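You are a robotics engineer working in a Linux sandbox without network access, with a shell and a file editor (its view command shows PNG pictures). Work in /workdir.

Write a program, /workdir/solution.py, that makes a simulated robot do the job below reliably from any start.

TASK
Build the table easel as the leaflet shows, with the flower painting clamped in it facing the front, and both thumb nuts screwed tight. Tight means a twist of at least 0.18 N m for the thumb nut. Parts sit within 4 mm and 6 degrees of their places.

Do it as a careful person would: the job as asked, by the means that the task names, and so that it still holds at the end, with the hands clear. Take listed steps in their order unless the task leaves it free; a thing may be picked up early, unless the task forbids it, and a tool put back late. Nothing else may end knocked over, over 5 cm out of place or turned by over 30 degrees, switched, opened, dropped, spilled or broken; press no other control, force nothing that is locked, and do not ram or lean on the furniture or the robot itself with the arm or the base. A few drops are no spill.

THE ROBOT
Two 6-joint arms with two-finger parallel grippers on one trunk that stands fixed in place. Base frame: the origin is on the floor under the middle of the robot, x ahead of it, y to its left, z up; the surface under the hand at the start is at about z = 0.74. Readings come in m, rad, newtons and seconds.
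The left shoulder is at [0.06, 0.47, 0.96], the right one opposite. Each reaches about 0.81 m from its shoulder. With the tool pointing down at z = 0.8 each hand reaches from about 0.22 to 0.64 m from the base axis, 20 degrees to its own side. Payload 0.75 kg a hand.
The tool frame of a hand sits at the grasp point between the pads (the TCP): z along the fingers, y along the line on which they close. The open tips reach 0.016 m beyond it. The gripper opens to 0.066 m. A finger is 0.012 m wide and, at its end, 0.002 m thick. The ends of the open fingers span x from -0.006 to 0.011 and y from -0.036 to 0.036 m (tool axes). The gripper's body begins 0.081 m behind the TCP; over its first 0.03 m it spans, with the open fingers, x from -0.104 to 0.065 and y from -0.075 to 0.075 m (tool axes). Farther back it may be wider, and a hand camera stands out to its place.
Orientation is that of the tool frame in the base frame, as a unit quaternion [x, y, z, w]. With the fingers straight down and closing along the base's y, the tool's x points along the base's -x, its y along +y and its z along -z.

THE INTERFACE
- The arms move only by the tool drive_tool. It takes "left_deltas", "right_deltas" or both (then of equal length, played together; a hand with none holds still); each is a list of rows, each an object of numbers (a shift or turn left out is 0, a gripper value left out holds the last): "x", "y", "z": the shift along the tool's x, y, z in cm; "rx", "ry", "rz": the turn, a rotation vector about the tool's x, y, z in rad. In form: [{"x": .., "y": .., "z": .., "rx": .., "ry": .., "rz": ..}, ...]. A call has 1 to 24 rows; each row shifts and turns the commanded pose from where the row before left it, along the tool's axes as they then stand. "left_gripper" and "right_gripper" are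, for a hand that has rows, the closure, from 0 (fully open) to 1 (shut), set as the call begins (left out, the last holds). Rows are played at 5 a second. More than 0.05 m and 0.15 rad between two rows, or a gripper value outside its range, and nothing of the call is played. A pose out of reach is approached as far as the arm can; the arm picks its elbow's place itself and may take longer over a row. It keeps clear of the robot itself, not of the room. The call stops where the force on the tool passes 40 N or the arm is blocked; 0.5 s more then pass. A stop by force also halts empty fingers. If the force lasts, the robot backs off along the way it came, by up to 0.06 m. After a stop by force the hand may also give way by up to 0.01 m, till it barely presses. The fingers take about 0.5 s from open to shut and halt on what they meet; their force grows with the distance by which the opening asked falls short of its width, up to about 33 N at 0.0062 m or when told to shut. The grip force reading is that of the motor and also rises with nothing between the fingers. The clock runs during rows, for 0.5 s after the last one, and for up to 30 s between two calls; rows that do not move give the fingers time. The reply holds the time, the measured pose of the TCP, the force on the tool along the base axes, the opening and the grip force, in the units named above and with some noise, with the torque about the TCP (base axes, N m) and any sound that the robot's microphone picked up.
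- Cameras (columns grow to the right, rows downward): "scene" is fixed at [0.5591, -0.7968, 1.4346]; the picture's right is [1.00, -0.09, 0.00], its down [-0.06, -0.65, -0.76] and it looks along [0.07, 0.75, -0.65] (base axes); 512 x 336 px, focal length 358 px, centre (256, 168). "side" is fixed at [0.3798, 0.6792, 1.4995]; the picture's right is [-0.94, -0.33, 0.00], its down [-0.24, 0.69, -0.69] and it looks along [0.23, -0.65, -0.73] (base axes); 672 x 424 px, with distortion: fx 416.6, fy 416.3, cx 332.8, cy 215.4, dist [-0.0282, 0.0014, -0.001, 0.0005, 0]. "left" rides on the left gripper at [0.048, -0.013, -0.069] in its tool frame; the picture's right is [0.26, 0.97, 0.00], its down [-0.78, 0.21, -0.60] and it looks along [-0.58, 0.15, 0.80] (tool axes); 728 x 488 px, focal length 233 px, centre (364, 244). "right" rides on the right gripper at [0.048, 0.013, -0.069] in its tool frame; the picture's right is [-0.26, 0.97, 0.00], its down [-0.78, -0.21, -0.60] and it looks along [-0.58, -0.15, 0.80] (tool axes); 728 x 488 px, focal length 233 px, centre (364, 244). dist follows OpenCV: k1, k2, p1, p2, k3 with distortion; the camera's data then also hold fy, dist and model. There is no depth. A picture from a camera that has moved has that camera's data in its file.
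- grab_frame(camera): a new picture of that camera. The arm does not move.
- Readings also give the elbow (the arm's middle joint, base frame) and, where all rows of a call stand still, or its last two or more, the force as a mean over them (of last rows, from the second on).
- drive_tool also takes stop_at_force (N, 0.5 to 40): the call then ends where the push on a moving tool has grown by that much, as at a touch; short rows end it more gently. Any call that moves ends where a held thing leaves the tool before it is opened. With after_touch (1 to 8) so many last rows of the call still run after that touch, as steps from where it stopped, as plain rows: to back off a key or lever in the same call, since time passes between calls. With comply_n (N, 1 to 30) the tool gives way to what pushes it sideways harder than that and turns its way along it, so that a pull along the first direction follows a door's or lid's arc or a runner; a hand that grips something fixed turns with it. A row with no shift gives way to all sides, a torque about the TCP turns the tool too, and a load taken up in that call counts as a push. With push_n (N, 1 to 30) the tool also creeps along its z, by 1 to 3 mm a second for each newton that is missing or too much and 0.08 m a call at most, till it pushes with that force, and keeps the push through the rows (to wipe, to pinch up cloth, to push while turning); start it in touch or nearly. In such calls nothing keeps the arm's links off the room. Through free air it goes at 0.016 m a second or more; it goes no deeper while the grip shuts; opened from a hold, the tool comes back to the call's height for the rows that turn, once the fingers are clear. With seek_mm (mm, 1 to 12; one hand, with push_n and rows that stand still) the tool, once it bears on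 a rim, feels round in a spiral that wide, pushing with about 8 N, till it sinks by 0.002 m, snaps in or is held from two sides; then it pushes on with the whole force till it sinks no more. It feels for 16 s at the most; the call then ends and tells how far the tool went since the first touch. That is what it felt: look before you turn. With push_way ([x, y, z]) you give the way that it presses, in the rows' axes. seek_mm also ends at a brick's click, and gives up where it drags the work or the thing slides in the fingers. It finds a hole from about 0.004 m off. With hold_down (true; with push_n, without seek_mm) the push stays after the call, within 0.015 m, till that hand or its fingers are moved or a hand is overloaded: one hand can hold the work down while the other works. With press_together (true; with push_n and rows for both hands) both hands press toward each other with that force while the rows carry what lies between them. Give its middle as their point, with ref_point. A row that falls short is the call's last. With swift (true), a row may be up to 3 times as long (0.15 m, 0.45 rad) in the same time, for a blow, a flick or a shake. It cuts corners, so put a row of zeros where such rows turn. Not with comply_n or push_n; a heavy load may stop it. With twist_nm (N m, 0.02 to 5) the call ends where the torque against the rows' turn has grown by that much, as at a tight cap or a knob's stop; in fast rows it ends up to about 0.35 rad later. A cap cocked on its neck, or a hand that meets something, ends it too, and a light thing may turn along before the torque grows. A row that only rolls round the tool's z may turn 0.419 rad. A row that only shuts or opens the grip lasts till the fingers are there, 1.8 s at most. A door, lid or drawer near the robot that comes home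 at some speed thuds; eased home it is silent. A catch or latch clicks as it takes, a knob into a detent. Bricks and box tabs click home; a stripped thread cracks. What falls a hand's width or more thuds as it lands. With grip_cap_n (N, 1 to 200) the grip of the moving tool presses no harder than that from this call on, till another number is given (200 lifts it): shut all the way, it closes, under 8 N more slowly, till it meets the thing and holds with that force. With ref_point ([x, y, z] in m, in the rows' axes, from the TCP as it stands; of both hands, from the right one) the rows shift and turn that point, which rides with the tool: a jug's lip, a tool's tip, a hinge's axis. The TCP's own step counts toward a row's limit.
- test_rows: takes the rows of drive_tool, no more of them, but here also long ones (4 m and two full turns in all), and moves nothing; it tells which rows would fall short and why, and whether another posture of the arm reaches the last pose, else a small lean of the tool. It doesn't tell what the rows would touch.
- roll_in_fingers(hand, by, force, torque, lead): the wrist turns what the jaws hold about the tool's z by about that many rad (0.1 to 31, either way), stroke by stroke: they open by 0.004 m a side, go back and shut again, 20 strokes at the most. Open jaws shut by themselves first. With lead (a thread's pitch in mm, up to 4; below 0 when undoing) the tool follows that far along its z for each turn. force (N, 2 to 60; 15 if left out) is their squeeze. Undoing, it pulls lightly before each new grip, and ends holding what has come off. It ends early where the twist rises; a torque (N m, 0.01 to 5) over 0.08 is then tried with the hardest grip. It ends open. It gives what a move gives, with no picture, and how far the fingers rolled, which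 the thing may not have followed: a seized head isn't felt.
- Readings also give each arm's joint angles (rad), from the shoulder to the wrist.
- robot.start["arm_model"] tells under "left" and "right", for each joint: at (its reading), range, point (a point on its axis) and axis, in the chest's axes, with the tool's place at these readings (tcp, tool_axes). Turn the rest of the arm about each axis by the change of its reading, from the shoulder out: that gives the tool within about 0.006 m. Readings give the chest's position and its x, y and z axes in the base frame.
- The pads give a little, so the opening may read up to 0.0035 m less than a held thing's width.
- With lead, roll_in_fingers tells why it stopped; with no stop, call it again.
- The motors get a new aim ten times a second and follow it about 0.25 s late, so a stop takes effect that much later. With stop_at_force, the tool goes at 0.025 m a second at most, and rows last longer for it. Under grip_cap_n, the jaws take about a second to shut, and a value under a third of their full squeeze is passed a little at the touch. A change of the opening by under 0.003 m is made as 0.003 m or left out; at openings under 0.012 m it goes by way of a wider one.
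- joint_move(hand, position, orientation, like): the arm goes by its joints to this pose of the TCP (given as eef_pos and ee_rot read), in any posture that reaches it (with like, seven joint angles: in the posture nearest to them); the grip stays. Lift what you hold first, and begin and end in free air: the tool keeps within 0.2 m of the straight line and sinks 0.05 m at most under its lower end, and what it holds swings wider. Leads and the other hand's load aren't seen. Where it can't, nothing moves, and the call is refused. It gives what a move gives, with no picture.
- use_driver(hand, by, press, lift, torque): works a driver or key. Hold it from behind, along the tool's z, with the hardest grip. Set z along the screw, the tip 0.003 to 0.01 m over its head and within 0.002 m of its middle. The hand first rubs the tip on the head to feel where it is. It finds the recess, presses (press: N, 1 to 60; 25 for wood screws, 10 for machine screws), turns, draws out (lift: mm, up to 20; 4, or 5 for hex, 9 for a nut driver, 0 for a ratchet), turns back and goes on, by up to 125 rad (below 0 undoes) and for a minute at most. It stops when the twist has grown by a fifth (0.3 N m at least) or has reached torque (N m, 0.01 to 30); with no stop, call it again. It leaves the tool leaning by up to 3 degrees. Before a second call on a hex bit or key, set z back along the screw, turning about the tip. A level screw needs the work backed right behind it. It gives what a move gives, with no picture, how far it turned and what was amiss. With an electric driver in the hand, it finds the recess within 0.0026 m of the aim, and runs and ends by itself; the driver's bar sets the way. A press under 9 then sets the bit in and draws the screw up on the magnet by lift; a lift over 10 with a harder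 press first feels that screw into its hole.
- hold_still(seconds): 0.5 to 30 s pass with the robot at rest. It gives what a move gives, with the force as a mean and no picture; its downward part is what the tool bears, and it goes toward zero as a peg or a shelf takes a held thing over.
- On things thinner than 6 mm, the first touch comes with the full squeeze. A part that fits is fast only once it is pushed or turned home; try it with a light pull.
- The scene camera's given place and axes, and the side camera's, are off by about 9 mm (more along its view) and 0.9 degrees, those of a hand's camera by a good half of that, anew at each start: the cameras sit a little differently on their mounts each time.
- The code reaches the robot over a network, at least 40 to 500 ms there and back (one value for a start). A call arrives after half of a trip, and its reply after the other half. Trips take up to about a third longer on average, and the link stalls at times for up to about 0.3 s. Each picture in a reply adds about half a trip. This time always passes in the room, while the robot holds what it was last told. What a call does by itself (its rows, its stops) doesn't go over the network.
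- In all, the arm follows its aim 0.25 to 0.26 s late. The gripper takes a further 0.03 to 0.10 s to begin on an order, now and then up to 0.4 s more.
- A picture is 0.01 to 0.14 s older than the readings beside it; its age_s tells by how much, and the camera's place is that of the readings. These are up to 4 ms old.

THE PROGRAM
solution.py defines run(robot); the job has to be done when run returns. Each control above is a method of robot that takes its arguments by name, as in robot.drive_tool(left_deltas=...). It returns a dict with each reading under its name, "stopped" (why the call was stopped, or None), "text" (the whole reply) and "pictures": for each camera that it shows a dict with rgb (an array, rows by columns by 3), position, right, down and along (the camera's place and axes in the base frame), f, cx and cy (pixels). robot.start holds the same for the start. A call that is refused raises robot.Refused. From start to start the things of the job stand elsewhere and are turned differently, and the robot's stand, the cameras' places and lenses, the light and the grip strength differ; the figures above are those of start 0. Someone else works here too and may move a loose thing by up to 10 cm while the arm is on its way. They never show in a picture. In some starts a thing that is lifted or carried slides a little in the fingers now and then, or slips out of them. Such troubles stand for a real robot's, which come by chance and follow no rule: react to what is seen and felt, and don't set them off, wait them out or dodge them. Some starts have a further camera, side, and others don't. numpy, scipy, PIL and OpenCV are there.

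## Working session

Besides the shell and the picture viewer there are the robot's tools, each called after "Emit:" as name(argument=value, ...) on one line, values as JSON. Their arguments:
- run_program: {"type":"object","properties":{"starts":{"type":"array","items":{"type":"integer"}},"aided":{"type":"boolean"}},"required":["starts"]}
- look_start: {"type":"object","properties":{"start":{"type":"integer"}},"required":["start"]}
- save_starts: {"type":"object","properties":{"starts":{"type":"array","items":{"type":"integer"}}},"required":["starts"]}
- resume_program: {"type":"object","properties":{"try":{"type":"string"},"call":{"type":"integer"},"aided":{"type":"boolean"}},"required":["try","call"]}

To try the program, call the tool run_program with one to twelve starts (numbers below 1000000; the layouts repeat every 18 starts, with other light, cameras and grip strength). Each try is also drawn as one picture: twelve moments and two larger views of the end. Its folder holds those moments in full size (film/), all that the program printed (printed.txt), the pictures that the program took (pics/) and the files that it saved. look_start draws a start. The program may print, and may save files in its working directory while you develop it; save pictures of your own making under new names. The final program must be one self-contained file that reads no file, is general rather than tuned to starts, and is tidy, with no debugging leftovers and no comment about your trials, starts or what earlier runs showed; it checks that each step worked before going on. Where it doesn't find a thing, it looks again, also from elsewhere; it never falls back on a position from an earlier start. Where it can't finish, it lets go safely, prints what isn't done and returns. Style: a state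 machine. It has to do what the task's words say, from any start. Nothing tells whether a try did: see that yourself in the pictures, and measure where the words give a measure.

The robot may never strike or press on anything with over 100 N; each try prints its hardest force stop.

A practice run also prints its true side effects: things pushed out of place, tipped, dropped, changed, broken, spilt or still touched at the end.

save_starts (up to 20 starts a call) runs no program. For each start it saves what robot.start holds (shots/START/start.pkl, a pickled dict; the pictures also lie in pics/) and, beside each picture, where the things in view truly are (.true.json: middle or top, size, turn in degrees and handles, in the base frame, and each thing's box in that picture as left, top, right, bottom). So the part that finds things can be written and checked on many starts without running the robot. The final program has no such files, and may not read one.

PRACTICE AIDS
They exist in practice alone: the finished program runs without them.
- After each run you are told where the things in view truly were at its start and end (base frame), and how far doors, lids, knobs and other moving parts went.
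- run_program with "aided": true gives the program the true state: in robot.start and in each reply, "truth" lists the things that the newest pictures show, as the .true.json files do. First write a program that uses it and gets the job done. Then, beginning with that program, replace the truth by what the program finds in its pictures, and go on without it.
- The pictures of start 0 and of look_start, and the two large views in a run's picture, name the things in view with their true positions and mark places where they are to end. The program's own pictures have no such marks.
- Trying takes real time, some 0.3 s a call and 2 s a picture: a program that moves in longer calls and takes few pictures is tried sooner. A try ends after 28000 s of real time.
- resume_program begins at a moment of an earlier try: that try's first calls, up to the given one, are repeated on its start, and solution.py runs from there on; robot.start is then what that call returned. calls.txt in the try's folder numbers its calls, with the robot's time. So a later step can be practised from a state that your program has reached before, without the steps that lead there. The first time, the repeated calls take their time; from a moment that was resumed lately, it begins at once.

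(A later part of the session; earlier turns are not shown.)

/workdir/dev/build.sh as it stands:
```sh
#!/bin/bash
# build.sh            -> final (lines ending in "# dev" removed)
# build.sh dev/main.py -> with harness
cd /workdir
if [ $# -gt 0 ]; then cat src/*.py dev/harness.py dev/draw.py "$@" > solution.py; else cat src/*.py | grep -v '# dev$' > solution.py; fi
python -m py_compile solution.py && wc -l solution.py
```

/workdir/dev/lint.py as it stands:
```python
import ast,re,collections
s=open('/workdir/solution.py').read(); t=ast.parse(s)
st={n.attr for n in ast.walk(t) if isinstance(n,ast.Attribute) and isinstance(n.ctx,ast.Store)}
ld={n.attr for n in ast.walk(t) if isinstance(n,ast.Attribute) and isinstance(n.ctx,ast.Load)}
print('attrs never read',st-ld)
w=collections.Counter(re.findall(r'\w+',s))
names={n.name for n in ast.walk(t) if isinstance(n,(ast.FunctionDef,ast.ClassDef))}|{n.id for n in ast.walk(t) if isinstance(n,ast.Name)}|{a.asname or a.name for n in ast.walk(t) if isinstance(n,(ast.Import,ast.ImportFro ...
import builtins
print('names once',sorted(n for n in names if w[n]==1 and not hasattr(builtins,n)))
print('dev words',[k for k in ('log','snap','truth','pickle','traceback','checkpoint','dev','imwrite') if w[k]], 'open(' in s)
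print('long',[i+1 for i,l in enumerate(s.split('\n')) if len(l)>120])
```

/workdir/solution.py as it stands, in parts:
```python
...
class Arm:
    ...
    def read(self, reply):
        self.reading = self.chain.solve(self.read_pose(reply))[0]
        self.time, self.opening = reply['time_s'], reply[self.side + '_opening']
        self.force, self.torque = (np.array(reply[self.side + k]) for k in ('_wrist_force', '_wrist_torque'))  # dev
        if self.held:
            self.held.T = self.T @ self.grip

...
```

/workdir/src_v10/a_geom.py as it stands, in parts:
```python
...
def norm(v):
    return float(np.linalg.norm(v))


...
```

```bash
cd /workdir; grep -vE "  in |\] see " runs/075_start387/log.txt | cut -c1-170 | head -60; ls runs/075_start387 | grep jpg | head -12
```

```text
[403] == survey t=884
[463] painted 0.2
[463]   holed 0 []
[463]   holed 17 [0.9900000095367432, 0.9800000190734863, 0.9900000095367432]
[463]   holed 0 []
[463]   holed 17 [1.0, 0.9800000190734863, 0.9800000190734863]
[463]   holed 0 []
[463]   holed 17 [1.0, 0.9800000190734863, 0.9800000190734863]
[463]   holed 0 []
[463]   holed 17 []
[463] found ba93 pa96 up95 le93 cl96 up100 up100 he98 ra127 st100 st84 th93 th82
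[463] == choose t=1081
[463] == spot t=1081
[467] spot stop pin 0.93 [-0.3  0.1  0.4] 0.88
[468] == choose t=1122
[468] plan stop pin right inf 15.44 0 [ 6.  0. 17.] [-1.  -0.2  0.2 -0.2  1.   0.  -0.2 -0.  -1. ]
[468] == take t=1122
[468] gape 9.0 0.7
[471]   confirm [0.0, 0.83]
[471] reach stop pin 0.83 [-0.   0.  -0.2] [-0.4  0.4  0.4 -0.  -0.1  0.2]
[473]   confirm [0.0, 0.82]
[473] reach stop pin 0.82 [ 0. -0. -0.] [-0.1  1.  -0.   0.  -0.1 -0. ]
[475] at grasp [-0.  -0.2  0.5 -0.   0.1 -0. ]
[476] shut 33.5 6.7
[477] == set_down t=1170
[477] rest [ 491.4 -315.4  754.4   46.3   81.1  -46.3] 1.81 13.0 0.0
[477] rest [ 555.5 -261.1  754.3   57.7   75.9  -57.7] 1.81 13.31 0.0
[477] rest [ 572.1 -340.6  754.1   74.4   65.8  -74.4] 1.81 13.35 0.0
[477] rest [ 562.3 -345.5  754.1   68.9   69.5  -68.9] 1.81 13.34 0.0
[477] rest [ 572.6 -183.2  754.3   63.3   72.9  -63.3] 1.81 13.18 0.0
[477] rest [ 552.6 -235.7  754.3   63.3   72.9  -63.3] 1.81 13.28 0.0
[477] rest [ 597.3 -193.   754.2   68.9   69.5  -68.9] 1.81 13.07 0.0
[477] rest [ 584.8 -183.   754.3   68.9   69.5  -68.9] 1.81 13.06 0.0
[477] rest [ 600.9 -187.7  754.3   90.4   52.7  -90.4] 1.81 12.75 0.0
[477] rest [ 560.9 -207.7  754.4   90.4   52.7  -90.4] 1.81 12.96 0.0
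[477] rest [ 521.4 -344.2  754.3   85.1   57.4  -85.1] 1.81 12.52 0.0
[477] rest [ 586.4 -231.7  754.2   85.1   57.4  -85.1] 1.81 12.74 0.0
[477] set down stop pin [ 521.4 -344.2  754.3   64.1  -66.3   37.5]
[484] == choose t=1221
[484] == spot t=1221
[489] spot stop pin 0.93 [-0.3 -0.4  0. ] 1.56
[490] == choose t=1239
[490] plan stop pin right 12.61 13.86 0 [ 0.  0. 27.] [ 0.3  0.8  0.4  0.9 -0.4  0.   0.2  0.4 -0.9]
[490] == take t=1239
[490] gape 9.0 -0.18
[493]   confirm [0.0, 0.94]
[493] reach stop pin 0.94 [0.3 0.1 0.1] [-0.2  0.8  0.4  0.  -0.1 -1.4]
[495]   confirm [0.0, 0.88]
[495] reach stop pin 0.88 [-0.  -0.2 -0. ] [ 0.1  0.5 -0.3 -0.1  0.  -0.2]
[496] at grasp [ 0.6  0.1 -0.5 -0.  -0.2 -0.1]
[497] shut 11.7 23.2
[498] == carry t=1288
[499] glance 0.87 [-2.1  3.1 -0.1]
[499] carry 2.6 13 [ 29.3  52.4  69.   67.7  45.4 151.8]
[499] raised 2
[504] == align t=1310
[517] hold [0.57, 0.37] 91 [ 0.1  0.1 -0.2  0.3 -0.3  0.2]
[517] == enter t=1323
[517]   way 0.12 2.24
[526] == insert t=1333
0467_spot.jpg
0471_reach.jpg
0473_reach.jpg
0489_spot.jpg
0493_reach.jpg
0495_reach.jpg
0506_see.jpg
0513_see.jpg
0517_see.jpg
0526_see.jpg
0531_see.jpg
0534_see.jpg
```

```bash
cd /workdir; dev/build.sh; python dev/lint.py; awk 'length>120' solution.py | head; diff dev/final_v10.py solution.py
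```

```text
2721 solution.py
attrs never read set()
names once ['__len__']
dev words [] False
long []
1583a1584
> BY_ITS_ENDS = [((x, 0, 17), Z, 34, x * x / 5) for x in (1, 3, 4.5, 6)]  # for a stop pin that lies against something
1597c1598
< def grasps(part, leans=(0,)):
---
> def grasps(part, leans=(0,), spots=None):
1599c1600
<     for point, closing, width, cost in part.grips:
---
>     for point, closing, width, cost in spots or part.grips:
1677c1678
< def plan(arms, part, path, leans=(0,), extra=lambda arm, tools: 0):
---
> def plan(arms, part, path, leans=(0,), extra=lambda arm, tools: 0, spots=None):
1679c1680
<     holds, options, best = grasps(part, leans), [], (np.inf, None)
---
>     holds, options, best = grasps(part, leans, spots), [], (np.inf, None)
1791c1792
<     def shut(self, arm, part, grasp, **options):
---
>     def shut(self, arm, part, grasp, give=5 * MM, **options):
1793c1794
<         if not -5 * MM < arm.opening - grasp.width < (4 + abs(grasp.lean) / 2) * MM:
---
>         if not -give < arm.opening - grasp.width < (4 + abs(grasp.lean) / 2) * MM:
1985c1986,1989
<         self.shut(arm, part, self.grasp, grip_cap_n=10 if self.grasp.lean else NO_CAP)
---
>         if self.endwise:  # the head alone will do, if a finger passes the thin tip
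>             self.shut(arm, part, self.grasp, 22 * MM, grip_cap_n=8)
>         else:
>             self.shut(arm, part, self.grasp, grip_cap_n=10 if self.grasp.lean else NO_CAP)
2477c2481
<         self.engaged = self.second = self.stopover = self.inspected = False
---
>         self.engaged = self.second = self.stopover = self.endwise = self.inspected = False
2629a2634,2636
>         self.endwise = self.part in world.pins and not self.part.lodged and min(cost, other[0]) == np.inf
>         if self.endwise:
>             other = plan(self.arms, self.part, line(shifted(self.part.T, Z * LIFT), Z * LIFT, LIFT), spots=BY_ITS_ENDS)
```

```bash
cd /workdir; cp solution.py dev/final_v11.py; rm -rf src_v11; cp -r src src_v11; python -c "import ast;ast.parse(open('solution.py').read())"; sed -n 2600,2721p solution.py; grep -n "open(\|np.load\|pickle" solution.py | head
```

```text
                break
            lead[:2] += 0.5 * d[:2] * (stage > 0) * min(1, 8 * MM / norm(d[:2]))
            arm.slide(nudged(base.T, np.repeat([0.8, 0.6], 3) * d + lead) @ inv(arm.grip), 4 * MM, False, base.T[:3, 3])
        arm.follow([arm.q], False)
        world.rebuild()
        self.let_go(arm, base, 20 * MM)
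        self.find_easel(arm)
        d = gap(stand, base.T)
        self.draws += 1 if self.draws or norm(d[:2]) < 8 * MM and abs(d[5]) < 4 * DEG else 0.5
        self.park(arm)
        return 'choose'

    def choose(self):
        """Decide what comes next."""
        world = self.world
        if any(p.T is None for p in world.parts):
            return 'seek'
        if self.draws < 1 or self.draws < 6 and self.base_astray():
            return 'draw_base'
        loose = [nut for nut in world.nuts if nut.built and nut not in self.tight]
        due = self.pins_due(0.5) if self.part in world.pins or self.pins_due() else []
        due = self.pins_due(0.35) if self.inspected else due
        if due or loose:
            self.part = (due + loose)[0]
            return 'see_pin' if due else 'grip_nut'
        if not self.steps:
            return 'finish' if self.inspected else 'inspect'
        parts, self.side = self.steps[0]
        parts = [p for p in parts if p.lodged] or [p for p in parts if not p.built]
        cost, best, self.part = min(((*self.direct_plan(p), p) for p in parts), key=lambda p: p[0])
        self.arm = best[0] if best else self.nearest(self.part.middle())
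        if not self.part.sure:
            return 'spot'
        other = self.stopover_plan(self.part) if cost > 4 and not self.part.lodged else (np.inf, None)
        self.endwise = self.part in world.pins and not self.part.lodged and min(cost, other[0]) == np.inf
        if self.endwise:
            other = plan(self.arms, self.part, line(shifted(self.part.T, Z * LIFT), Z * LIFT, LIFT), spots=BY_ITS_ENDS)
        self.stopover = other[0] + 3 * (1 + self.regrasps) < cost
        if min(cost, other[0]) == np.inf or self.regrasps > 12:
            self.part.sure = False
            raise Trouble(f'no arm can bring the {self.part.name} to its place')
        self.arm, self.grasp, pick, _ = other[1] if self.stopover else best
        self.part.T = self.part.T @ self.part.alike[pick]
        return 'take'

    def inspect(self):
        """A last look at the whole easel. The pins are seen to after it."""
        views = self.face(self.world.painting)
        for part in [p for p in self.world.easel()[1:] if p not in self.world.pins]:
            match, (x, y, high, *_) = self.locate(part, views)
            if match > 0.45 and max(np.hypot(x, y), high) > 4:
                self.astray.append(part)
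        for pin in self.world.pins:
            pin.seen = -np.inf
        self.inspected = True
        return 'choose'

    def finish(self):
        for arm in self.arms:
            self.park(arm)
        astray = [part.name for part in self.astray + [pin for pin in self.world.pins if pin.out > 4 * MM]]
        if astray:
            print('Not done: out of place by more than 4 mm:', ', '.join(astray))
        else:
            print('The easel is built and both thumb nuts are tight.')
        return None

    def recover(self):
        """Get the hand free, and learn what the trouble has changed."""
        world, arm, part, held = self.world, self.arm, self.part, self.arm.held
        for each in self.arms:
            each.claim = []
        if world.home is None:
            return 'survey'
        if held and held is not world.base and arm.opening >= 0.6 * arm.span:
            if self.engaged and self.failed == 'recover':
                return 'release'
            if self.engaged:
                self.withdraw()
            if len(held.alike) <= 2 and self.failed not in ('take', 'recover'):
                self.examine(arm)
            if self.failed in ('align', 'enter', 'insert', 'centre') and self.troubles % 2 and self.firm(arm):
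                self.park(arm)
                self.note_easel(arm.other)
                return 'carry'
            return 'set_down'
        self.views, self.sought, self.lost = [], [], 0
        if held or arm.clearance(arm.q, other=False)[0] < 15 * MM:
            self.let_go(arm, part, 12 * MM if held or arm.opening > 5 * MM or not part.built else 0)
        if self.engaged:
            return 'check'
        if held and held is not world.base:
            held.lose()
        self.park(arm)
        if self.failed not in ('spot', 'take', 'seek', 'choose'):
            self.park(arm.other)
            self.note_easel(arm)
        return 'choose'

    def give_up(self):
        """Put down what is held, clear the hands and say what is left."""
        arm = self.arm

        def laden():
            return arm.held and arm.held is not self.world.base and not self.engaged

        for action in (lambda: laden() and self.set_down(), lambda: laden() and self.lower(arm),
                       lambda: self.let_go(arm, self.part), lambda: self.park(arm), lambda: self.park(arm.other)):
            try:
                action()
            except Exception as trouble:
                print(f'give_up: {trouble}')
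        left = [f'place the {parts[0].name}' for parts, _ in self.steps]
        left += ['tighten a thumb nut'] * (2 - len(self.tight))
        print('Not done:', ', '.join(left or ['the last check']))
        return None


def run(robot):
    job = Job(robot)
    while job.state:
        job.step()
```

Emit:
run_program(starts=[388,389,390,391,392,393,394,395,396,397], aided=false)

```text
start 388: the program ran to its end; ended at 3599 s after 1382 calls; force stops 0; side effects: none; picture: runs/076_start388/film.png
truly, at the start (base frame, m): easel upright middle [0.443, -0.295, 0.763], turned -172.0 degrees; stop pin middle [0.464, -0.129, 0.757], turned 75.0 degrees; easel upright middle [0.507, -0.286, 0.763], turned -172.0 degrees; stop pin middle [0.532, -0.241, 0.757], turned 173.0 degrees; easel ledge middle [0.38, 0.303, 0.761], turned -92.0 degrees; flower painting middle [0.576, 0.296, 0.808], turned -92.0 degrees; canvas clamp middle [0.447, 0.304, 0.757], turned -92.0 degrees; head rail middle [0.527, 0.298, 0.755], turned -92.0 degrees; thumb nut middle [0.359, -0.325, 0.756], turned -137.0 degrees; thumb nut middle [0.387, -0.396, 0.756], turned 98.0 degrees; easel base middle [0.494, -0.005, 0.765], turned -90.0 degrees; rail board middle [0.471, 0.3, 0.754], turned -92.0 degrees; upright board middle [0.435, -0.295, 0.754], turned -82.0 degrees; violet print cap middle [0.659, 0.135, 0.746], turned -90.0 degrees; cork ring middle [0.644, 0.225, 0.744], turned 90.0 degrees
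truly, at the end (base frame, m): easel upright middle [0.519, -0.051, 0.875], turned -72.0 degrees; stop pin middle [0.513, -0.053, 0.815], turned -73.0 degrees; easel upright middle [0.48, 0.063, 0.875], turned -71.0 degrees; stop pin middle [0.475, 0.06, 0.815], turned -70.0 degrees; easel ledge middle [0.493, 0.004, 0.834], turned -71.0 degrees; flower painting middle [0.484, 0.004, 0.895], turned -71.0 degrees; canvas clamp middle [0.492, 0.004, 0.958], turned -71.0 degrees; head rail middle [0.5, 0.006, 0.987], turned -71.0 degrees; thumb nut middle [0.519, -0.051, 1.002], turned 86.0 degrees; thumb nut middle [0.48, 0.062, 1.002], turned 9.0 degrees; upright board middle [0.435, -0.295, 0.754], turned -82.0 degrees; rail board middle [0.471, 0.3, 0.754], turned -92.0 degrees; cork ring middle [0.659, 0.305, 0.744], turned 90.0 degrees; cork ring middle [0.644, 0.225, 0.744], turned 90.0 degrees; peg picture board middle [0.694, -0.465, 0.754], turned -90.0 degrees
take: the ledge has slid to the very tips of the fingers
check: the painting is not in its place
check: the painting is not in its place
check: the painting is not in its place
check: the painting is not in its place
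The easel is built and both thumb nuts are tight.

start 389: the program ran to its end; ended at 3425 s after 1227 calls; force stops 0; side effects: none; picture: runs/076_start389/film.png
truly, at the start (base frame, m): easel upright middle [0.516, -0.319, 0.763], turned 178.0 degrees; stop pin middle [0.399, -0.281, 0.757], turned -124.0 degrees; easel upright middle [0.58, -0.321, 0.763], turned 178.0 degrees; stop pin middle [0.48, -0.196, 0.765], turned 159.0 degrees; easel ledge middle [0.413, 0.18, 0.761], turned -89.0 degrees; flower painting middle [0.609, 0.182, 0.808], turned -89.0 degrees; canvas clamp middle [0.494, 0.181, 0.757], turned -89.0 degrees; head rail middle [0.561, 0.182, 0.755], turned -89.0 degrees; thumb nut middle [0.446, -0.341, 0.756], turned 88.0 degrees; thumb nut middle [0.427, -0.462, 0.754], turned 134.0 degrees; easel base middle [0.544, -0.055, 0.765], turned -90.0 degrees; upright board middle [0.508, -0.318, 0.754], turned -92.0 degrees; rail board middle [0.505, 0.181, 0.754], turned -89.0 degrees; violet bottle cap middle [0.681, -0.184, 0.746], turned -21.0 degrees; violet print cap middle [0.709, 0.085, 0.746], turned -90.0 degrees; cork ring middle [0.694, 0.175, 0.744], turned 90.0 degrees
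truly, at the end (base frame, m): easel upright middle [0.519, 0.004, 0.875], turned -79.0 degrees; stop pin middle [0.513, 0.003, 0.815], turned 102.0 degrees; easel upright middle [0.542, -0.113, 0.875], turned -79.0 degrees; stop pin middle [0.537, -0.115, 0.815], turned 109.0 degrees; easel ledge middle [0.524, -0.056, 0.834], turned -79.0 degrees; flower painting middle [0.514, -0.058, 0.895], turned -79.0 degrees; canvas clamp middle [0.523, -0.056, 0.958], turned -79.0 degrees; head rail middle [0.531, -0.055, 0.987], turned -79.0 degrees; thumb nut middle [0.542, -0.114, 1.002], turned -157.0 degrees; thumb nut middle [0.519, 0.004, 1.002], turned -126.0 degrees; upright board middle [0.508, -0.318, 0.754], turned -92.0 degrees; rail board middle [0.504, 0.181, 0.754], turned -89.0 degrees
The easel is built and both thumb nuts are tight.

start 390: the program ran to its end; ended at 3206 s after 1204 calls; force stops 0; side effects: none; picture: runs/076_start390/film.png
truly, at the start (base frame, m): easel upright middle [0.516, -0.196, 0.763], turned -178.0 degrees; stop pin middle [0.4, -0.057, 0.757], turned -5.0 degrees; easel upright middle [0.58, -0.195, 0.763], turned -178.0 degrees; stop pin middle [0.455, -0.237, 0.765], turned -160.0 degrees; easel ledge middle [0.428, 0.352, 0.761], turned -96.0 degrees; flower painting middle [0.623, 0.332, 0.808], turned -96.0 degrees; canvas clamp middle [0.508, 0.344, 0.757], turned -96.0 degrees; head rail middle [0.574, 0.337, 0.755], turned -96.0 degrees; thumb nut middle [0.437, -0.189, 0.756], turned 115.0 degrees; thumb nut middle [0.424, -0.291, 0.756], turned 18.0 degrees; easel base middle [0.544, 0.095, 0.765], turned -90.0 degrees; upright board middle [0.508, -0.196, 0.754], turned -88.0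 degrees; rail board middle [0.519, 0.343, 0.754], turned -96.0 degrees
truly, at the end (base frame, m): easel upright middle [0.515, 0.143, 0.875], turned -71.0 degrees; stop pin middle [0.547, 0.028, 0.815], turned 121.0 degrees; easel upright middle [0.553, 0.03, 0.875], turned -72.0 degrees; stop pin middle [0.509, 0.141, 0.815], turned -71.0 degrees; easel ledge middle [0.527, 0.084, 0.834], turned -72.0 degrees; flower painting middle [0.517, 0.082, 0.895], turned -72.0 degrees; canvas clamp middle [0.527, 0.084, 0.958], turned -72.0 degrees; head rail middle [0.535, 0.086, 0.987], turned -72.0 degrees; thumb nut middle [0.553, 0.03, 1.002], turned 64.0 degrees; thumb nut middle [0.515, 0.143, 1.002], turned -32.0 degrees; rail board middle [0.519, 0.343, 0.754], turned -96.0 degrees; upright board middle [0.508, -0.196, 0.754], turned -88.0 degrees; cork ring middle [0.694, 0.325, 0.744], turned 90.0 degrees; easel base middle [0.53, 0.085, 0.765], turned -72.0 degrees; cork ring middle [0.709, 0.405, 0.744], turned 90.0 degrees
The easel is built and both thumb nuts are tight.

start 391: the program ran to its end; ended at 4233 s after 1713 calls; force stops 0; side effects: none; picture: runs/076_start391/film.png
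truly, at the start (base frame, m): easel upright middle [0.551, -0.219, 0.763], turned 178.0 degrees; stop pin middle [0.444, -0.34, 0.765], turned 129.0 degrees; easel upright middle [0.615, -0.222, 0.763], turned 178.0 degrees; stop pin middle [0.507, -0.426, 0.746], turned 1.0 degrees; easel ledge middle [0.474, 0.314, 0.761], turned -98.0 degrees; flower painting middle [0.668, 0.287, 0.808], turned -98.0 degrees; canvas clamp middle [0.555, 0.303, 0.757], turned -98.0 degrees; head rail middle [0.623, 0.342, 0.755], turned 87.0 degrees; thumb nut middle [0.495, -0.229, 0.756], turned 105.0 degrees; thumb nut middle [0.481, -0.284, 0.756], turned -33.0 degrees; easel base middle [0.594, 0.045, 0.765], turned -90.0 degrees; rail board middle [0.565, 0.302, 0.754], turned -98.0 degrees
truly, at the end (base frame, m): easel upright middle [0.592, 0.002, 0.876], turned 115.0 degrees; stop pin middle [0.535, 0.108, 0.815], turned 132.0 degrees; easel upright middle [0.54, 0.11, 0.876], turned -64.0 degrees; stop pin middle [0.587, -0.001, 0.815], turned 114.0 degrees; easel ledge middle [0.56, 0.053, 0.834], turned -64.0 degrees; flower painting middle [0.551, 0.049, 0.895], turned -64.0 degrees; canvas clamp middle [0.559, 0.052, 0.958], turned -64.0 degrees; head rail middle [0.565, 0.055, 0.987], turned 115.0 degrees; thumb nut middle [0.591, 0.001, 1.002], turned 62.0 degrees; thumb nut middle [0.539, 0.109, 1.002], turned -114.0 degrees; rail board middle [0.568, 0.301, 0.754], turned -96.0 degrees; upright board middle [0.543, -0.219, 0.754], turned -92.0 degrees
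carry: the upright has left the fingers
The easel is built and both thumb nuts are tight.

start 392: the program ran to its end; ended at 2943 s after 1191 calls; force stops 0; side effects: none; picture: runs/076_start392/film.png
truly, at the start (base frame, m): easel upright middle [0.553, -0.296, 0.763], turned -177.0 degrees; stop pin middle [0.521, -0.293, 0.754], turned 43.0 degrees; easel upright middle [0.617, -0.293, 0.763], turned -177.0 degrees; stop pin middle [0.449, -0.244, 0.765], turned 172.0 degrees; easel ledge middle [0.487, 0.232, 0.761], turned 82.0 degrees; flower painting middle [0.687, 0.279, 0.808], turned -87.0 degrees; canvas clamp middle [0.572, 0.273, 0.757], turned -87.0 degrees; head rail middle [0.638, 0.276, 0.755], turned -87.0 degrees; thumb nut middle [0.489, -0.343, 0.756], turned -130.0 degrees; thumb nut middle [0.488, -0.392, 0.756], turned 93.0 degrees; easel base middle [0.594, -0.005, 0.765], turned -90.0 degrees; rail board middle [0.582, 0.273, 0.754], turned -87.0 degrees; upright board middle [0.545, -0.296, 0.754], turned -87.0 degrees
truly, at the end (base frame, m): easel upright middle [0.545, 0.064, 0.876], turned -66.0 degrees; stop pin middle [0.588, -0.048, 0.815], turned -67.0 degrees; easel upright middle [0.593, -0.046, 0.876], turned -66.0 degrees; stop pin middle [0.539, 0.062, 0.815], turned 113.0 degrees; easel ledge middle [0.562, 0.006, 0.834], turned -66.0 degrees; flower painting middle [0.553, 0.001, 0.895], turned -67.0 degrees; canvas clamp middle [0.561, 0.006, 0.958], turned -66.0 degrees; head rail middle [0.568, 0.009, 0.987], turned -66.0 degrees; thumb nut middle [0.592, -0.046, 1.002], turned -90.0 degrees; thumb nut middle [0.544, 0.063, 1.002], turned -23.0 degrees; upright board middle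 [0.545, -0.296, 0.754], turned -87.0 degrees; rail board middle [0.584, 0.274, 0.754], turned -86.0 degrees
The easel is built and both thumb nuts are tight.

start 393: the program ran to its end; ended at 3665 s after 1223 calls; force stops 0; side effects: none; picture: runs/076_start393/film.png
truly, at the start (base frame, m): easel upright middle [0.493, -0.327, 0.763], turned 177.0 degrees; stop pin middle [0.391, -0.244, 0.765], turned -105.0 degrees; easel upright middle [0.557, -0.33, 0.763], turned 177.0 degrees; stop pin middle [0.604, -0.399, 0.757], turned -4.0 degrees; easel ledge middle [0.433, 0.174, 0.761], turned 95.0 degrees; flower painting middle [0.625, 0.207, 0.808], turned -89.0 degrees; canvas clamp middle [0.51, 0.204, 0.757], turned -89.0 degrees; head rail middle [0.588, 0.231, 0.755], turned 94.0 degrees; thumb nut middle [0.422, -0.347, 0.756], turned 87.0 degrees; thumb nut middle [0.434, -0.416, 0.756], turned -33.0 degrees; upright board middle [0.485, -0.326, 0.754], turned -93.0 degrees; easel base middle [0.544, -0.055, 0.765], turned -90.0 degrees; rail board middle [0.521, 0.204, 0.754], turned -89.0 degrees; violet bottle cap middle [0.681, -0.184, 0.746], turned -21.0 degrees; violet print cap middle [0.709, 0.085, 0.746], turned -90.0 degrees; cork ring middle [0.694, 0.175, 0.744], turned 90.0 degrees
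truly, at the end (base frame, m): easel upright middle [0.509, 0.021, 0.875], turned -68.0 degrees; stop pin middle [0.548, -0.092, 0.815], turned 111.0 degrees; easel upright middle [0.554, -0.089, 0.875], turned -69.0 degrees; stop pin middle [0.503, 0.019, 0.815], turned 113.0 degrees; easel ledge middle [0.525, -0.037, 0.834], turned -68.0 degrees; flower painting middle [0.516, -0.039, 0.895], turned -68.0 degrees; canvas clamp middle [0.524, -0.037, 0.958], turned -68.0 degrees; head rail middle [0.53, -0.034, 0.987], turned 112.0 degrees; thumb nut middle [0.553, -0.09, 1.002], turned -149.0 degrees; thumb nut middle [0.508, 0.021, 1.002], turned 124.0 degrees; upright board middle [0.485, -0.326, 0.754], turned -93.0 degrees; rail board middle [0.52, 0.204, 0.754], turned -88.0 degrees
check: the painting is not in its place
The easel is built and both thumb nuts are tight.

start 394: the program ran to its end; ended at 3367 s after 1338 calls; force stops 0; side effects: none; picture: runs/076_start394/film.png
truly, at the start (base frame, m): easel upright middle [0.554, -0.351, 0.763], turned -177.0 degrees; stop pin middle [0.515, -0.235, 0.755], turned -90.0 degrees; easel upright middle [0.618, -0.347, 0.763], turned -177.0 degrees; stop pin middle [0.446, -0.409, 0.757], turned 127.0 degrees; easel ledge middle [0.46, 0.316, 0.761], turned -72.0 degrees; flower painting middle [0.675, 0.248, 0.808], turned -87.0 degrees; canvas clamp middle [0.56, 0.241, 0.757], turned -87.0 degrees; head rail middle [0.626, 0.245, 0.755], turned -87.0 degrees; thumb nut middle [0.482, -0.352, 0.756], turned 73.0 degrees; thumb nut middle [0.508, -0.473, 0.756], turned -125.0 degrees; easel base middle [0.594, -0.055, 0.765], turned -90.0 degrees; rail board middle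 [0.571, 0.242, 0.754], turned -87.0 degrees; upright board middle [0.546, -0.351, 0.754], turned -87.0 degrees
truly, at the end (base frame, m): easel upright middle [0.585, -0.093, 0.876], turned -67.0 degrees; stop pin middle [0.579, -0.095, 0.815], turned -71.0 degrees; easel upright middle [0.538, 0.017, 0.876], turned -67.0 degrees; stop pin middle [0.533, 0.015, 0.815], turned -71.0 degrees; easel ledge middle [0.555, -0.04, 0.834], turned -67.0 degrees; flower painting middle [0.544, -0.045, 0.895], turned -67.0 degrees; canvas clamp middle [0.554, -0.041, 0.958], turned -67.0 degrees; head rail middle [0.56, -0.038, 0.987], turned -67.0 degrees; thumb nut middle [0.583, -0.093, 1.002], turned -38.0 degrees; thumb nut middle [0.537, 0.017, 1.002], turned 136.0 degrees; upright board middle [0.546, -0.351, 0.754], turned -87.0 degrees; rail board middle [0.571, 0.242, 0.754], turned -87.0 degrees
align: the upright has slid to the very tips of the fingers
align: the upright has slid to the very tips of the fingers
take: the ledge has slid to the very tips of the fingers
The easel is built and both thumb nuts are tight.

start 395: the program ran to its end; ended at 3183 s after 1149 calls; force stops 0; side effects: none; picture: runs/076_start395/film.png
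truly, at the start (base frame, m): easel upright middle [0.515, -0.232, 0.763], turned 178.0 degrees; stop pin middle [0.446, -0.212, 0.765], turned 174.0 degrees; easel upright middle [0.579, -0.234, 0.763], turned 178.0 degrees; stop pin middle [0.399, -0.279, 0.757], turned -80.0 degrees; easel ledge middle [0.433, 0.303, 0.761], turned -93.0 degrees; flower painting middle [0.629, 0.291, 0.808], turned -93.0 degrees; canvas clamp middle [0.514, 0.298, 0.757], turned -93.0 degrees; head rail middle [0.58, 0.294, 0.755], turned -93.0 degrees; thumb nut middle [0.452, -0.301, 0.756], turned -138.0 degrees; thumb nut middle [0.441, -0.367, 0.756], turned 104.0 degrees; upright board middle [0.507, -0.231, 0.754], turned -92.0 degrees; easel base middle [0.544, 0.045, 0.765], turned -90.0 degrees
truly, at the end (base frame, m): easel upright middle [0.524, 0.107, 0.876], turned -74.0 degrees; stop pin middle [0.551, -0.009, 0.815], turned -70.0 degrees; easel upright middle [0.557, -0.008, 0.876], turned -74.0 degrees; stop pin middle [0.519, 0.106, 0.815], turned -76.0 degrees; easel ledge middle [0.534, 0.048, 0.834], turned -74.0 degrees; flower painting middle [0.523, 0.045, 0.895], turned -74.0 degrees; canvas clamp middle [0.533, 0.047, 0.958], turned -74.0 degrees; head rail middle [0.541, 0.049, 0.987], turned -74.0 degrees; thumb nut middle [0.556, -0.008, 1.002], turned -175.0 degrees; thumb nut middle [0.524, 0.107, 1.002], turned 62.0 degrees; rail board middle [0.524, 0.298, 0.754], turned -94.0 degrees; upright board middle [0.507, -0.231, 0.754], turned -92.0 degrees; cork ring middle [0.709, 0.355, 0.744], turned 90.0 degrees; cork ring middle [0.694, 0.275, 0.744], turned 90.0 degrees
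The easel is built and both thumb nuts are tight.

start 396: the program ran to its end; ended at 3312 s after 1330 calls; force stops 0; side effects: none; picture: runs/076_start396/film.png
truly, at the start (base frame, m): easel upright middle [0.557, -0.281, 0.763], turned -179.0 degrees; stop pin middle [0.454, -0.152, 0.765], turned 72.0 degrees; easel upright middle [0.621, -0.281, 0.763], turned -179.0 degrees; stop pin middle [0.51, -0.132, 0.757], turned 165.0 degrees; easel ledge middle [0.478, 0.291, 0.761], turned -93.0 degrees; flower painting middle [0.674, 0.281, 0.808], turned -93.0 degrees; canvas clamp middle [0.559, 0.287, 0.757], turned -93.0 degrees; head rail middle [0.625, 0.283, 0.755], turned -93.0 degrees; thumb nut middle [0.487, -0.307, 0.756], turned 91.0 degrees; thumb nut middle [0.507, -0.416, 0.756], turned 84.0 degrees; upright board middle [0.549, -0.281, 0.754], turned -89.0 degrees; easel base middle [0.594, -0.005, 0.765], turned -90.0 degrees
truly, at the end (base frame, m): easel upright middle [0.548, 0.066, 0.876], turned -69.0 degrees; stop pin middle [0.586, -0.047, 0.815], turned 106.0 degrees; easel upright middle [0.591, -0.045, 0.876], turned -69.0 degrees; stop pin middle [0.542, 0.065, 0.815], turned -64.0 degrees; easel ledge middle [0.563, 0.008, 0.834], turned -69.0 degrees; flower painting middle [0.554, 0.005, 0.895], turned -69.0 degrees; canvas clamp middle [0.562, 0.008, 0.958], turned -69.0 degrees; head rail middle [0.568, 0.01, 0.987], turned -69.0 degrees; thumb nut middle [0.59, -0.045, 1.002], turned 75.0 degrees; thumb nut middle [0.546, 0.066, 1.002], turned 54.0 degrees; upright board middle [0.549, -0.281, 0.754], turned -89.0 degrees; rail board middle [0.581, 0.293, 0.754], turned -86.0 degrees
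take: the painting has slid to the very tips of the fingers
set_down: the painting has left the fingers
carry: the head rail has left the fingers
turn_nut: a stroke on the thumb nut failed: the fingers missed it
The easel is built and both thumb nuts are tight.

start 397: the program ran to its end; ended at 3454 s after 1308 calls; force stops 0; side effects: none; picture: runs/076_start397/film.png
truly, at the start (base frame, m): easel upright middle [0.556, -0.3, 0.763], turned -176.0 degrees; stop pin middle [0.501, -0.166, 0.765], turned -100.0 degrees; easel upright middle [0.619, -0.296, 0.763], turned -176.0 degrees; stop pin middle [0.458, -0.159, 0.757], turned 137.0 degrees; easel ledge middle [0.47, 0.279, 0.761], turned -88.0 degrees; flower painting middle [0.666, 0.285, 0.808], turned -88.0 degrees; canvas clamp middle [0.551, 0.281, 0.757], turned -88.0 degrees; head rail middle [0.617, 0.283, 0.755], turned -88.0 degrees; thumb nut middle [0.494, -0.31, 0.756], turned -108.0 degrees; thumb nut middle [0.498, -0.427, 0.756], turned 2.0 degrees; upright board middle [0.548, -0.3, 0.754], turned -86.0 degrees; easel base middle [0.594, -0.005, 0.765], turned -90.0 degrees; rail board middle [0.561, 0.282, 0.754], turned -88.0 degrees
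truly, at the end (base frame, m): easel upright middle [0.547, 0.065, 0.876], turned -66.0 degrees; stop pin middle [0.541, 0.063, 0.815], turned -70.0 degrees; easel upright middle [0.594, -0.045, 0.876], turned -67.0 degrees; stop pin middle [0.588, -0.047, 0.815], turned 115.0 degrees; easel ledge middle [0.564, 0.007, 0.834], turned -67.0 degrees; flower painting middle [0.556, 0.003, 0.895], turned -67.0 degrees; canvas clamp middle [0.563, 0.007, 0.958], turned -67.0 degrees; head rail middle [0.569, 0.009, 0.987], turned -67.0 degrees; thumb nut middle [0.593, -0.045, 1.002], turned 160.0 degrees; thumb nut middle [0.546, 0.064, 1.002], turned -93.0 degrees; upright board middle [0.548, -0.3, 0.754], turned -86.0 degrees; rail board middle [0.561, 0.282, 0.754], turned -88.0 degrees
check: the painting is not in its place
The easel is built and both thumb nuts are tight.
```

```bash
cd /workdir; cat > /tmp/chk.py <<'E'
import numpy as np
D={388:([.519,-.051],[.480,.063],[.493,.004],[.484,.004],[.492,.004],[.500,.006]),
389:([.519,.004],[.542,-.113],[.524,-.056],[.514,-.058],[.523,-.056],[.531,-.055]),
390:([.515,.143],[.553,.030],[.527,.084],[.517,.082],[.527,.084],[.535,.086]),
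391:([.592,.002],[.540,.110],[.560,.053],[.551,.049],[.559,.052],[.565,.055]),
392:([.545,.064],[.593,-.046],[.562,.006],[.553,.001],[.561,.006],[.568,.009]),
393:([.509,.021],[.554,-.089],[.525,-.037],[.516,-.039],[.524,-.037],[.530,-.034]),
394:([.585,-.093],[.538,.017],[.555,-.040],[.544,-.045],[.554,-.041],[.560,-.038]),
395:([.524,.107],[.557,-.008],[.534,.048],[.523,.045],[.533,.047],[.541,.049]),
396:([.548,.066],[.591,-.045],[.563,.008],[.554,.005],[.562,.008],[.568,.010]),
397:([.547,.065],[.594,-.045],[.564,.007],[.556,.003],[.563,.007],[.569,.009])}
for k,v in D.items():
    a,b,*r=map(np.array,v); m=(a+b)/2; s=(a-b)/np.linalg.norm(a-b); s*=np.sign(s[1]); f=np.array([-s[1],s[0]])
    print(k,' '.join(f'{n} side {1e3*(p-m)@s:5.1f} front {1e3*(p-m)@f:5.1f} |' for n,p in zip(('ledge','paint','clamp','rail'),r)))
E
python /tmp/chk.py; ls runs/076_start391 runs/076_start391/film
```

```text
388 ledge side   0.2 front   6.8 | paint side   3.1 front  15.3 | clamp side   0.5 front   7.7 | rail side  -0.2 front  -0.5 |
389 ledge side  -0.2 front   6.7 | paint side  -0.3 front  16.9 | clamp side  -0.0 front   7.6 | rail side  -0.6 front  -0.4 |
390 ledge side  -0.1 front   7.4 | paint side   1.2 front  17.5 | clamp side  -0.1 front   7.4 | rail side  -0.8 front  -0.8 |
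391 ledge side  -0.1 front   6.7 | paint side   0.2 front  16.6 | clamp side  -0.6 front   8.0 | rail side  -0.5 front   1.3 |
392 ledge side   0.0 front   7.6 | paint side  -0.9 front  17.9 | clamp side   0.4 front   8.5 | rail side   0.4 front   0.9 |
393 ledge side  -0.3 front   7.2 | paint side   1.2 front  16.2 | clamp side   0.1 front   8.1 | rail side   0.6 front   1.4 |
394 ledge side   0.7 front   6.8 | paint side   0.4 front  18.8 | clamp side   0.2 front   8.1 | rail side   0.6 front   1.4 |
395 ledge side   0.4 front   6.7 | paint side   0.5 front  18.1 | clamp side  -0.3 front   7.9 | rail side  -0.6 front  -0.3 |
396 ledge side   0.0 front   7.0 | paint side   0.5 front  16.4 | clamp side   0.4 front   7.9 | rail side   0.1 front   1.6 |
397 ledge side  -0.2 front   7.2 | paint side  -0.7 front  16.1 | clamp side   0.2 front   8.1 | rail side  -0.3 front   1.8 |
runs/076_start391:
calls.txt
film
film.png
pics
printed.txt
solution.py

runs/076_start391/film:
00_0s.png
01_82s.png
02_145s.png
03_374s.png
04_743s.png
05_1029s.png
06_1414s.png
07_1788s.png
08_2505s.png
09_3425s.png
10_3798s.png
11_4233s.png
```

View /workdir/runs/076_start391/film.png

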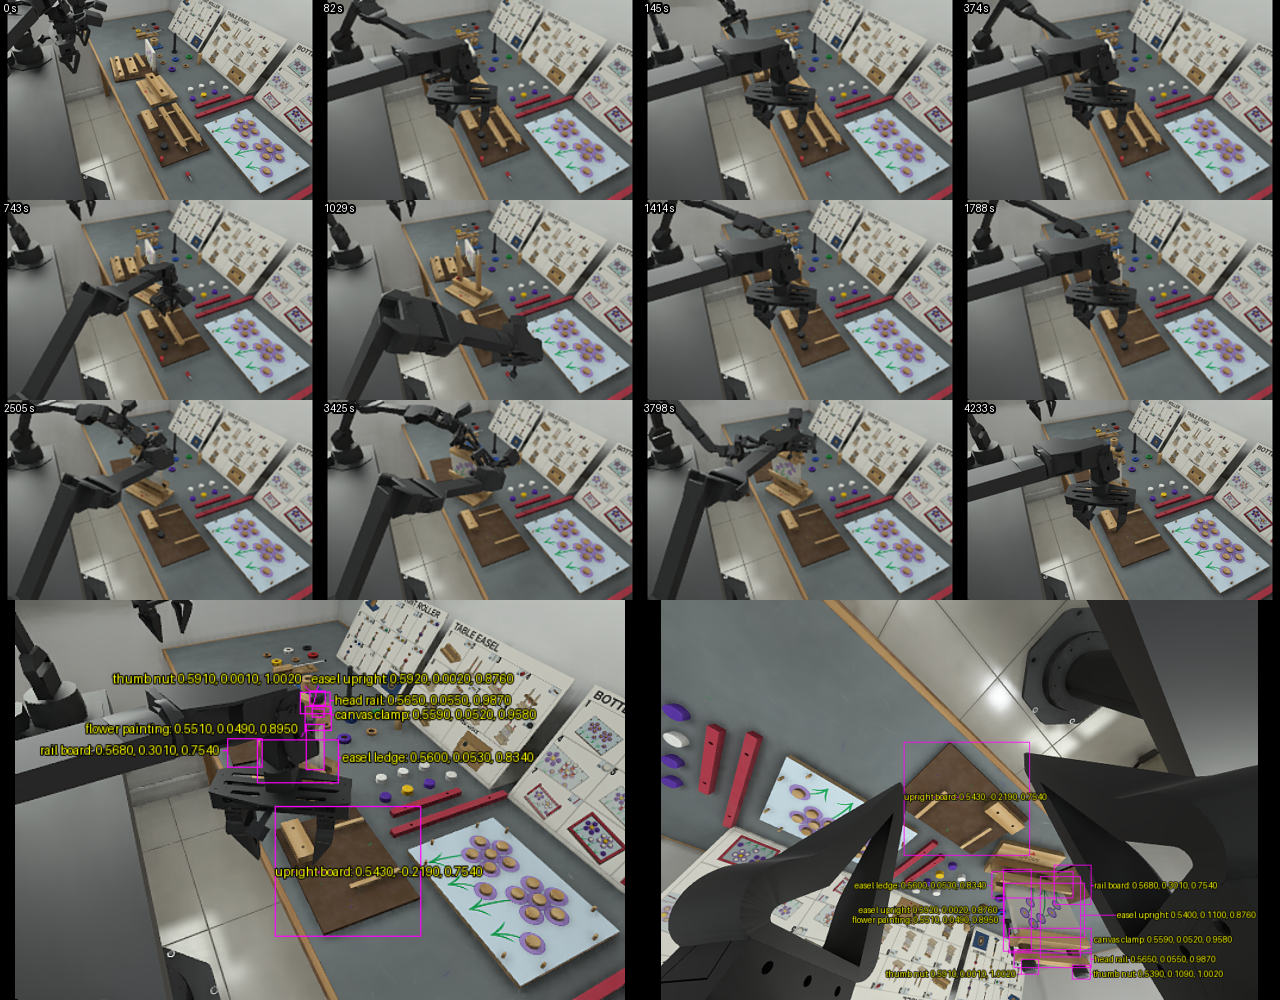

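```bash
cd /workdir; cmp solution.py runs/076_start391/solution.py && echo same; grep -n "def grip_nut" -A95 solution.py | sed -n 1,140p; tail -5 runs/076_start391/calls.txt | cut -c1-300; ls runs/076_start391/pics | tail -8
```

```text
same
2318:    def grip_nut(self):
2319-        """Bring an open hand round the nut, at the start of its longest stroke."""
2320-        nut = self.part
2321-        nut.twist = np.eye(4)
2322-        self.world.rebuild()
2323-        self.stroke, self.arm = self.best_stroke(nut)
2324-        arm, tools = self.arm, nut.T @ self.stroke
2325-        out = way_out(arm, tools[0], 42 * MM, [nut])[0]
2326-        if len(tools) < 3 or out is None:
2327-            raise Trouble('no hand can turn the thumb nut')
2328-        self.park(arm.other)
2329-        arm.set_jaws(42 * MM)
2330-        arm.travel(arm.chain.solve(shifted(tools[0], out))[0])
2331-        arm.claim = list(arm.chain.solve(tools[::2])[0])
2332-        self.second = self.second_eye(arm, nut.T[:3, 3] - 2 * MM * Z, 0.3 * Z)
2333-        arm.claim = []
2334-        for share in (0.4, 0.0):
2335-            self.see_nut()
2336-            arm.slide(shifted(nut.T @ self.stroke[0], out * share), 6 * MM)
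2337-        self.strokes = self.jams = 0
2338-        return 'turn_nut'
2339-
2340-    def see_nut(self):
2341-        nut, views = self.part, self.both_views()
2342-        match, error = self.locate(nut, views)
2343-        if match < 0.25:
2344-            raise Trouble('the thumb nut does not show on its stud')
2345-        nut.out = float(np.clip(error[2] * MM, 0, nut.fit.mouth))
2346-
2347-    def turn_nut(self):
2348-        """One stroke: shut, turn clockwise, open and go back. A nut that is down and stops two strokes is tight."""
2349-        arm, nut = self.arm, self.part
2350-        frame = pose(nut.T[:3, 3], self.world.place(nut, nut.side)[:3, :3])
2351-        arm.settle(frame @ self.stroke[0], (1.0, 2), frame, 3)
2352-        before, fine = arm.T, nut.out < 1.5 * MM
2353-        angles = np.arange(1, (len(self.stroke) - 1) * (1 + fine) + 1) * NOTCH / (1 + fine)
2354-        tools = np.array([frame @ pose(-Z * MM) @ turn(Z, -angle) @ self.stroke[0] for angle in angles])
2355-        arm.asked, twist = 0, TWISTS[int(self.wound > 14 * np.pi)]
2356-        stopped = not arm.follow(arm.chain.solve(tools)[0], False, ease=False, wait=3, twist_nm=twist)
2357-        turned, span = -gap(arm.T, before)[3:] @ frame[:3, 2], arm.opening
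2358-        twisted = stopped and 'torque' in arm.halt
2359-        arm.asked = 42 * MM
2360-        back = [frame @ turn(Z, -angle) @ self.stroke[0] for angle in np.linspace(turned, 0, int(turned / NOTCH) + 2)]
2361-        arm.follow(arm.chain.solve(np.array(back[1:]))[0], wait=3)
2362-        nut.out = max(nut.out - PITCH * turned / (2 * np.pi), 0)
2363-        self.strokes, self.wound = self.strokes + 1, self.wound + turned
2364-        if abs(span - 27 * MM) > 4 * MM or stopped and not twisted:
2365-            raise Trouble(f'a stroke on the thumb nut failed: {arm.halt or "the fingers missed it"}')
2366-        if twisted or self.strokes % 3 == 1:
2367-            self.see_nut()
2368-        self.stops += twisted and nut.out < 2 * MM
2369-        self.jams += twisted and nut.out >= 2 * MM
2370-        if self.stops > 1:
2371-            self.tight.append(nut)
2372-            self.troubles, self.stops, self.wound, nut.out = 0, 0, 0.0, 0.0
2373-        elif self.jams > 3 or self.wound > (24 + 4 * self.troubles) * np.pi:
2374-            raise Trouble(f'the thumb nut does not come down; it is {nut.out / MM:.1f} mm high')
2375-        elif not self.pins_due(1.3):
2376-            return 'turn_nut'
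2377-        self.let_go(arm, nut)
2378-        self.park(arm.other)
2379-        self.park(arm)
2380-        return 'choose'
2381-
2382-    def pins_due(self, patience=1.0):
2383-        return [pin for pin in self.world.pins if pin.built and self.left.time - pin.seen > PIN_REST * patience]
2384-
2385-    def side_view(self, pin):
2386-        """A view of a pin from the front and one side, under the ledge."""
2387-        frame = self.world.upright_at(pin.side)
2388-        points = apply(frame, np.array([(-x, 0, 64) for x in (9, 15, 21, 27)]) * MM)
2389-        own, other = self.arms[::pin.side * (-1) ** self.troubles]
2390-        for self.arm, distance in ((own, 0.13), (own, 0.17), (other, 0.15), (own, 0.23), (other, 0.23)):
2391-            toward = frame[:3, :3] @ [-0.8, 1 if self.arm is self.left else -1, 0.1]
2392-            self.park(self.arm.other)
2393-            view = self.look(self.arm, points, distance, toward, 2 * distance + 0.05 * self.troubles, but=[pin],
2394-                             floor=TABLE_Z + 0.05)
2395-            if view:
2396-                return view
2397-        raise Trouble('no camera gets a view of the stop pin')
2398-
2399-    def see_pin(self):
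2400-        """See how far a pin stands out."""
2401-        pin, world, view = self.part, self.world, self.side_view(self.part)
2402-        arm = self.arm
2403-        if self.sight_easel(view) < 0.35:  # much of it lies in the ledge's shadow
2404-            raise Trouble('the easel is not where it was')
2405-        match, pin.out = standing_out(pin, view, world)
2406-        if match < 0.35:
2407-            raise Trouble('the stop pin does not show in its hole')
2408-        allowed = ((0.6 if self.inspected else 1.2) + 0.5 * self.pokes) * MM
2409-        if pin.out > allowed and self.pokes < 5 and self.all_pokes < 24:
2410-            return 'press_pin'
2411-        pin.seen, self.pokes, self.troubles = arm.time, 0, 0
2412-        self.park(arm)
2413-        return 'choose'
1709 4216.8 s drive_tool
1710 4219.3 s drive_tool
1711 4219.4 s grab_frame
1712 4230.6 s drive_tool
1713 4233.0 s drive_tool
981_left.json
981_left.png
982_right.json
982_right.png
989_left.json
989_left.png
990_right.json
990_right.png
```

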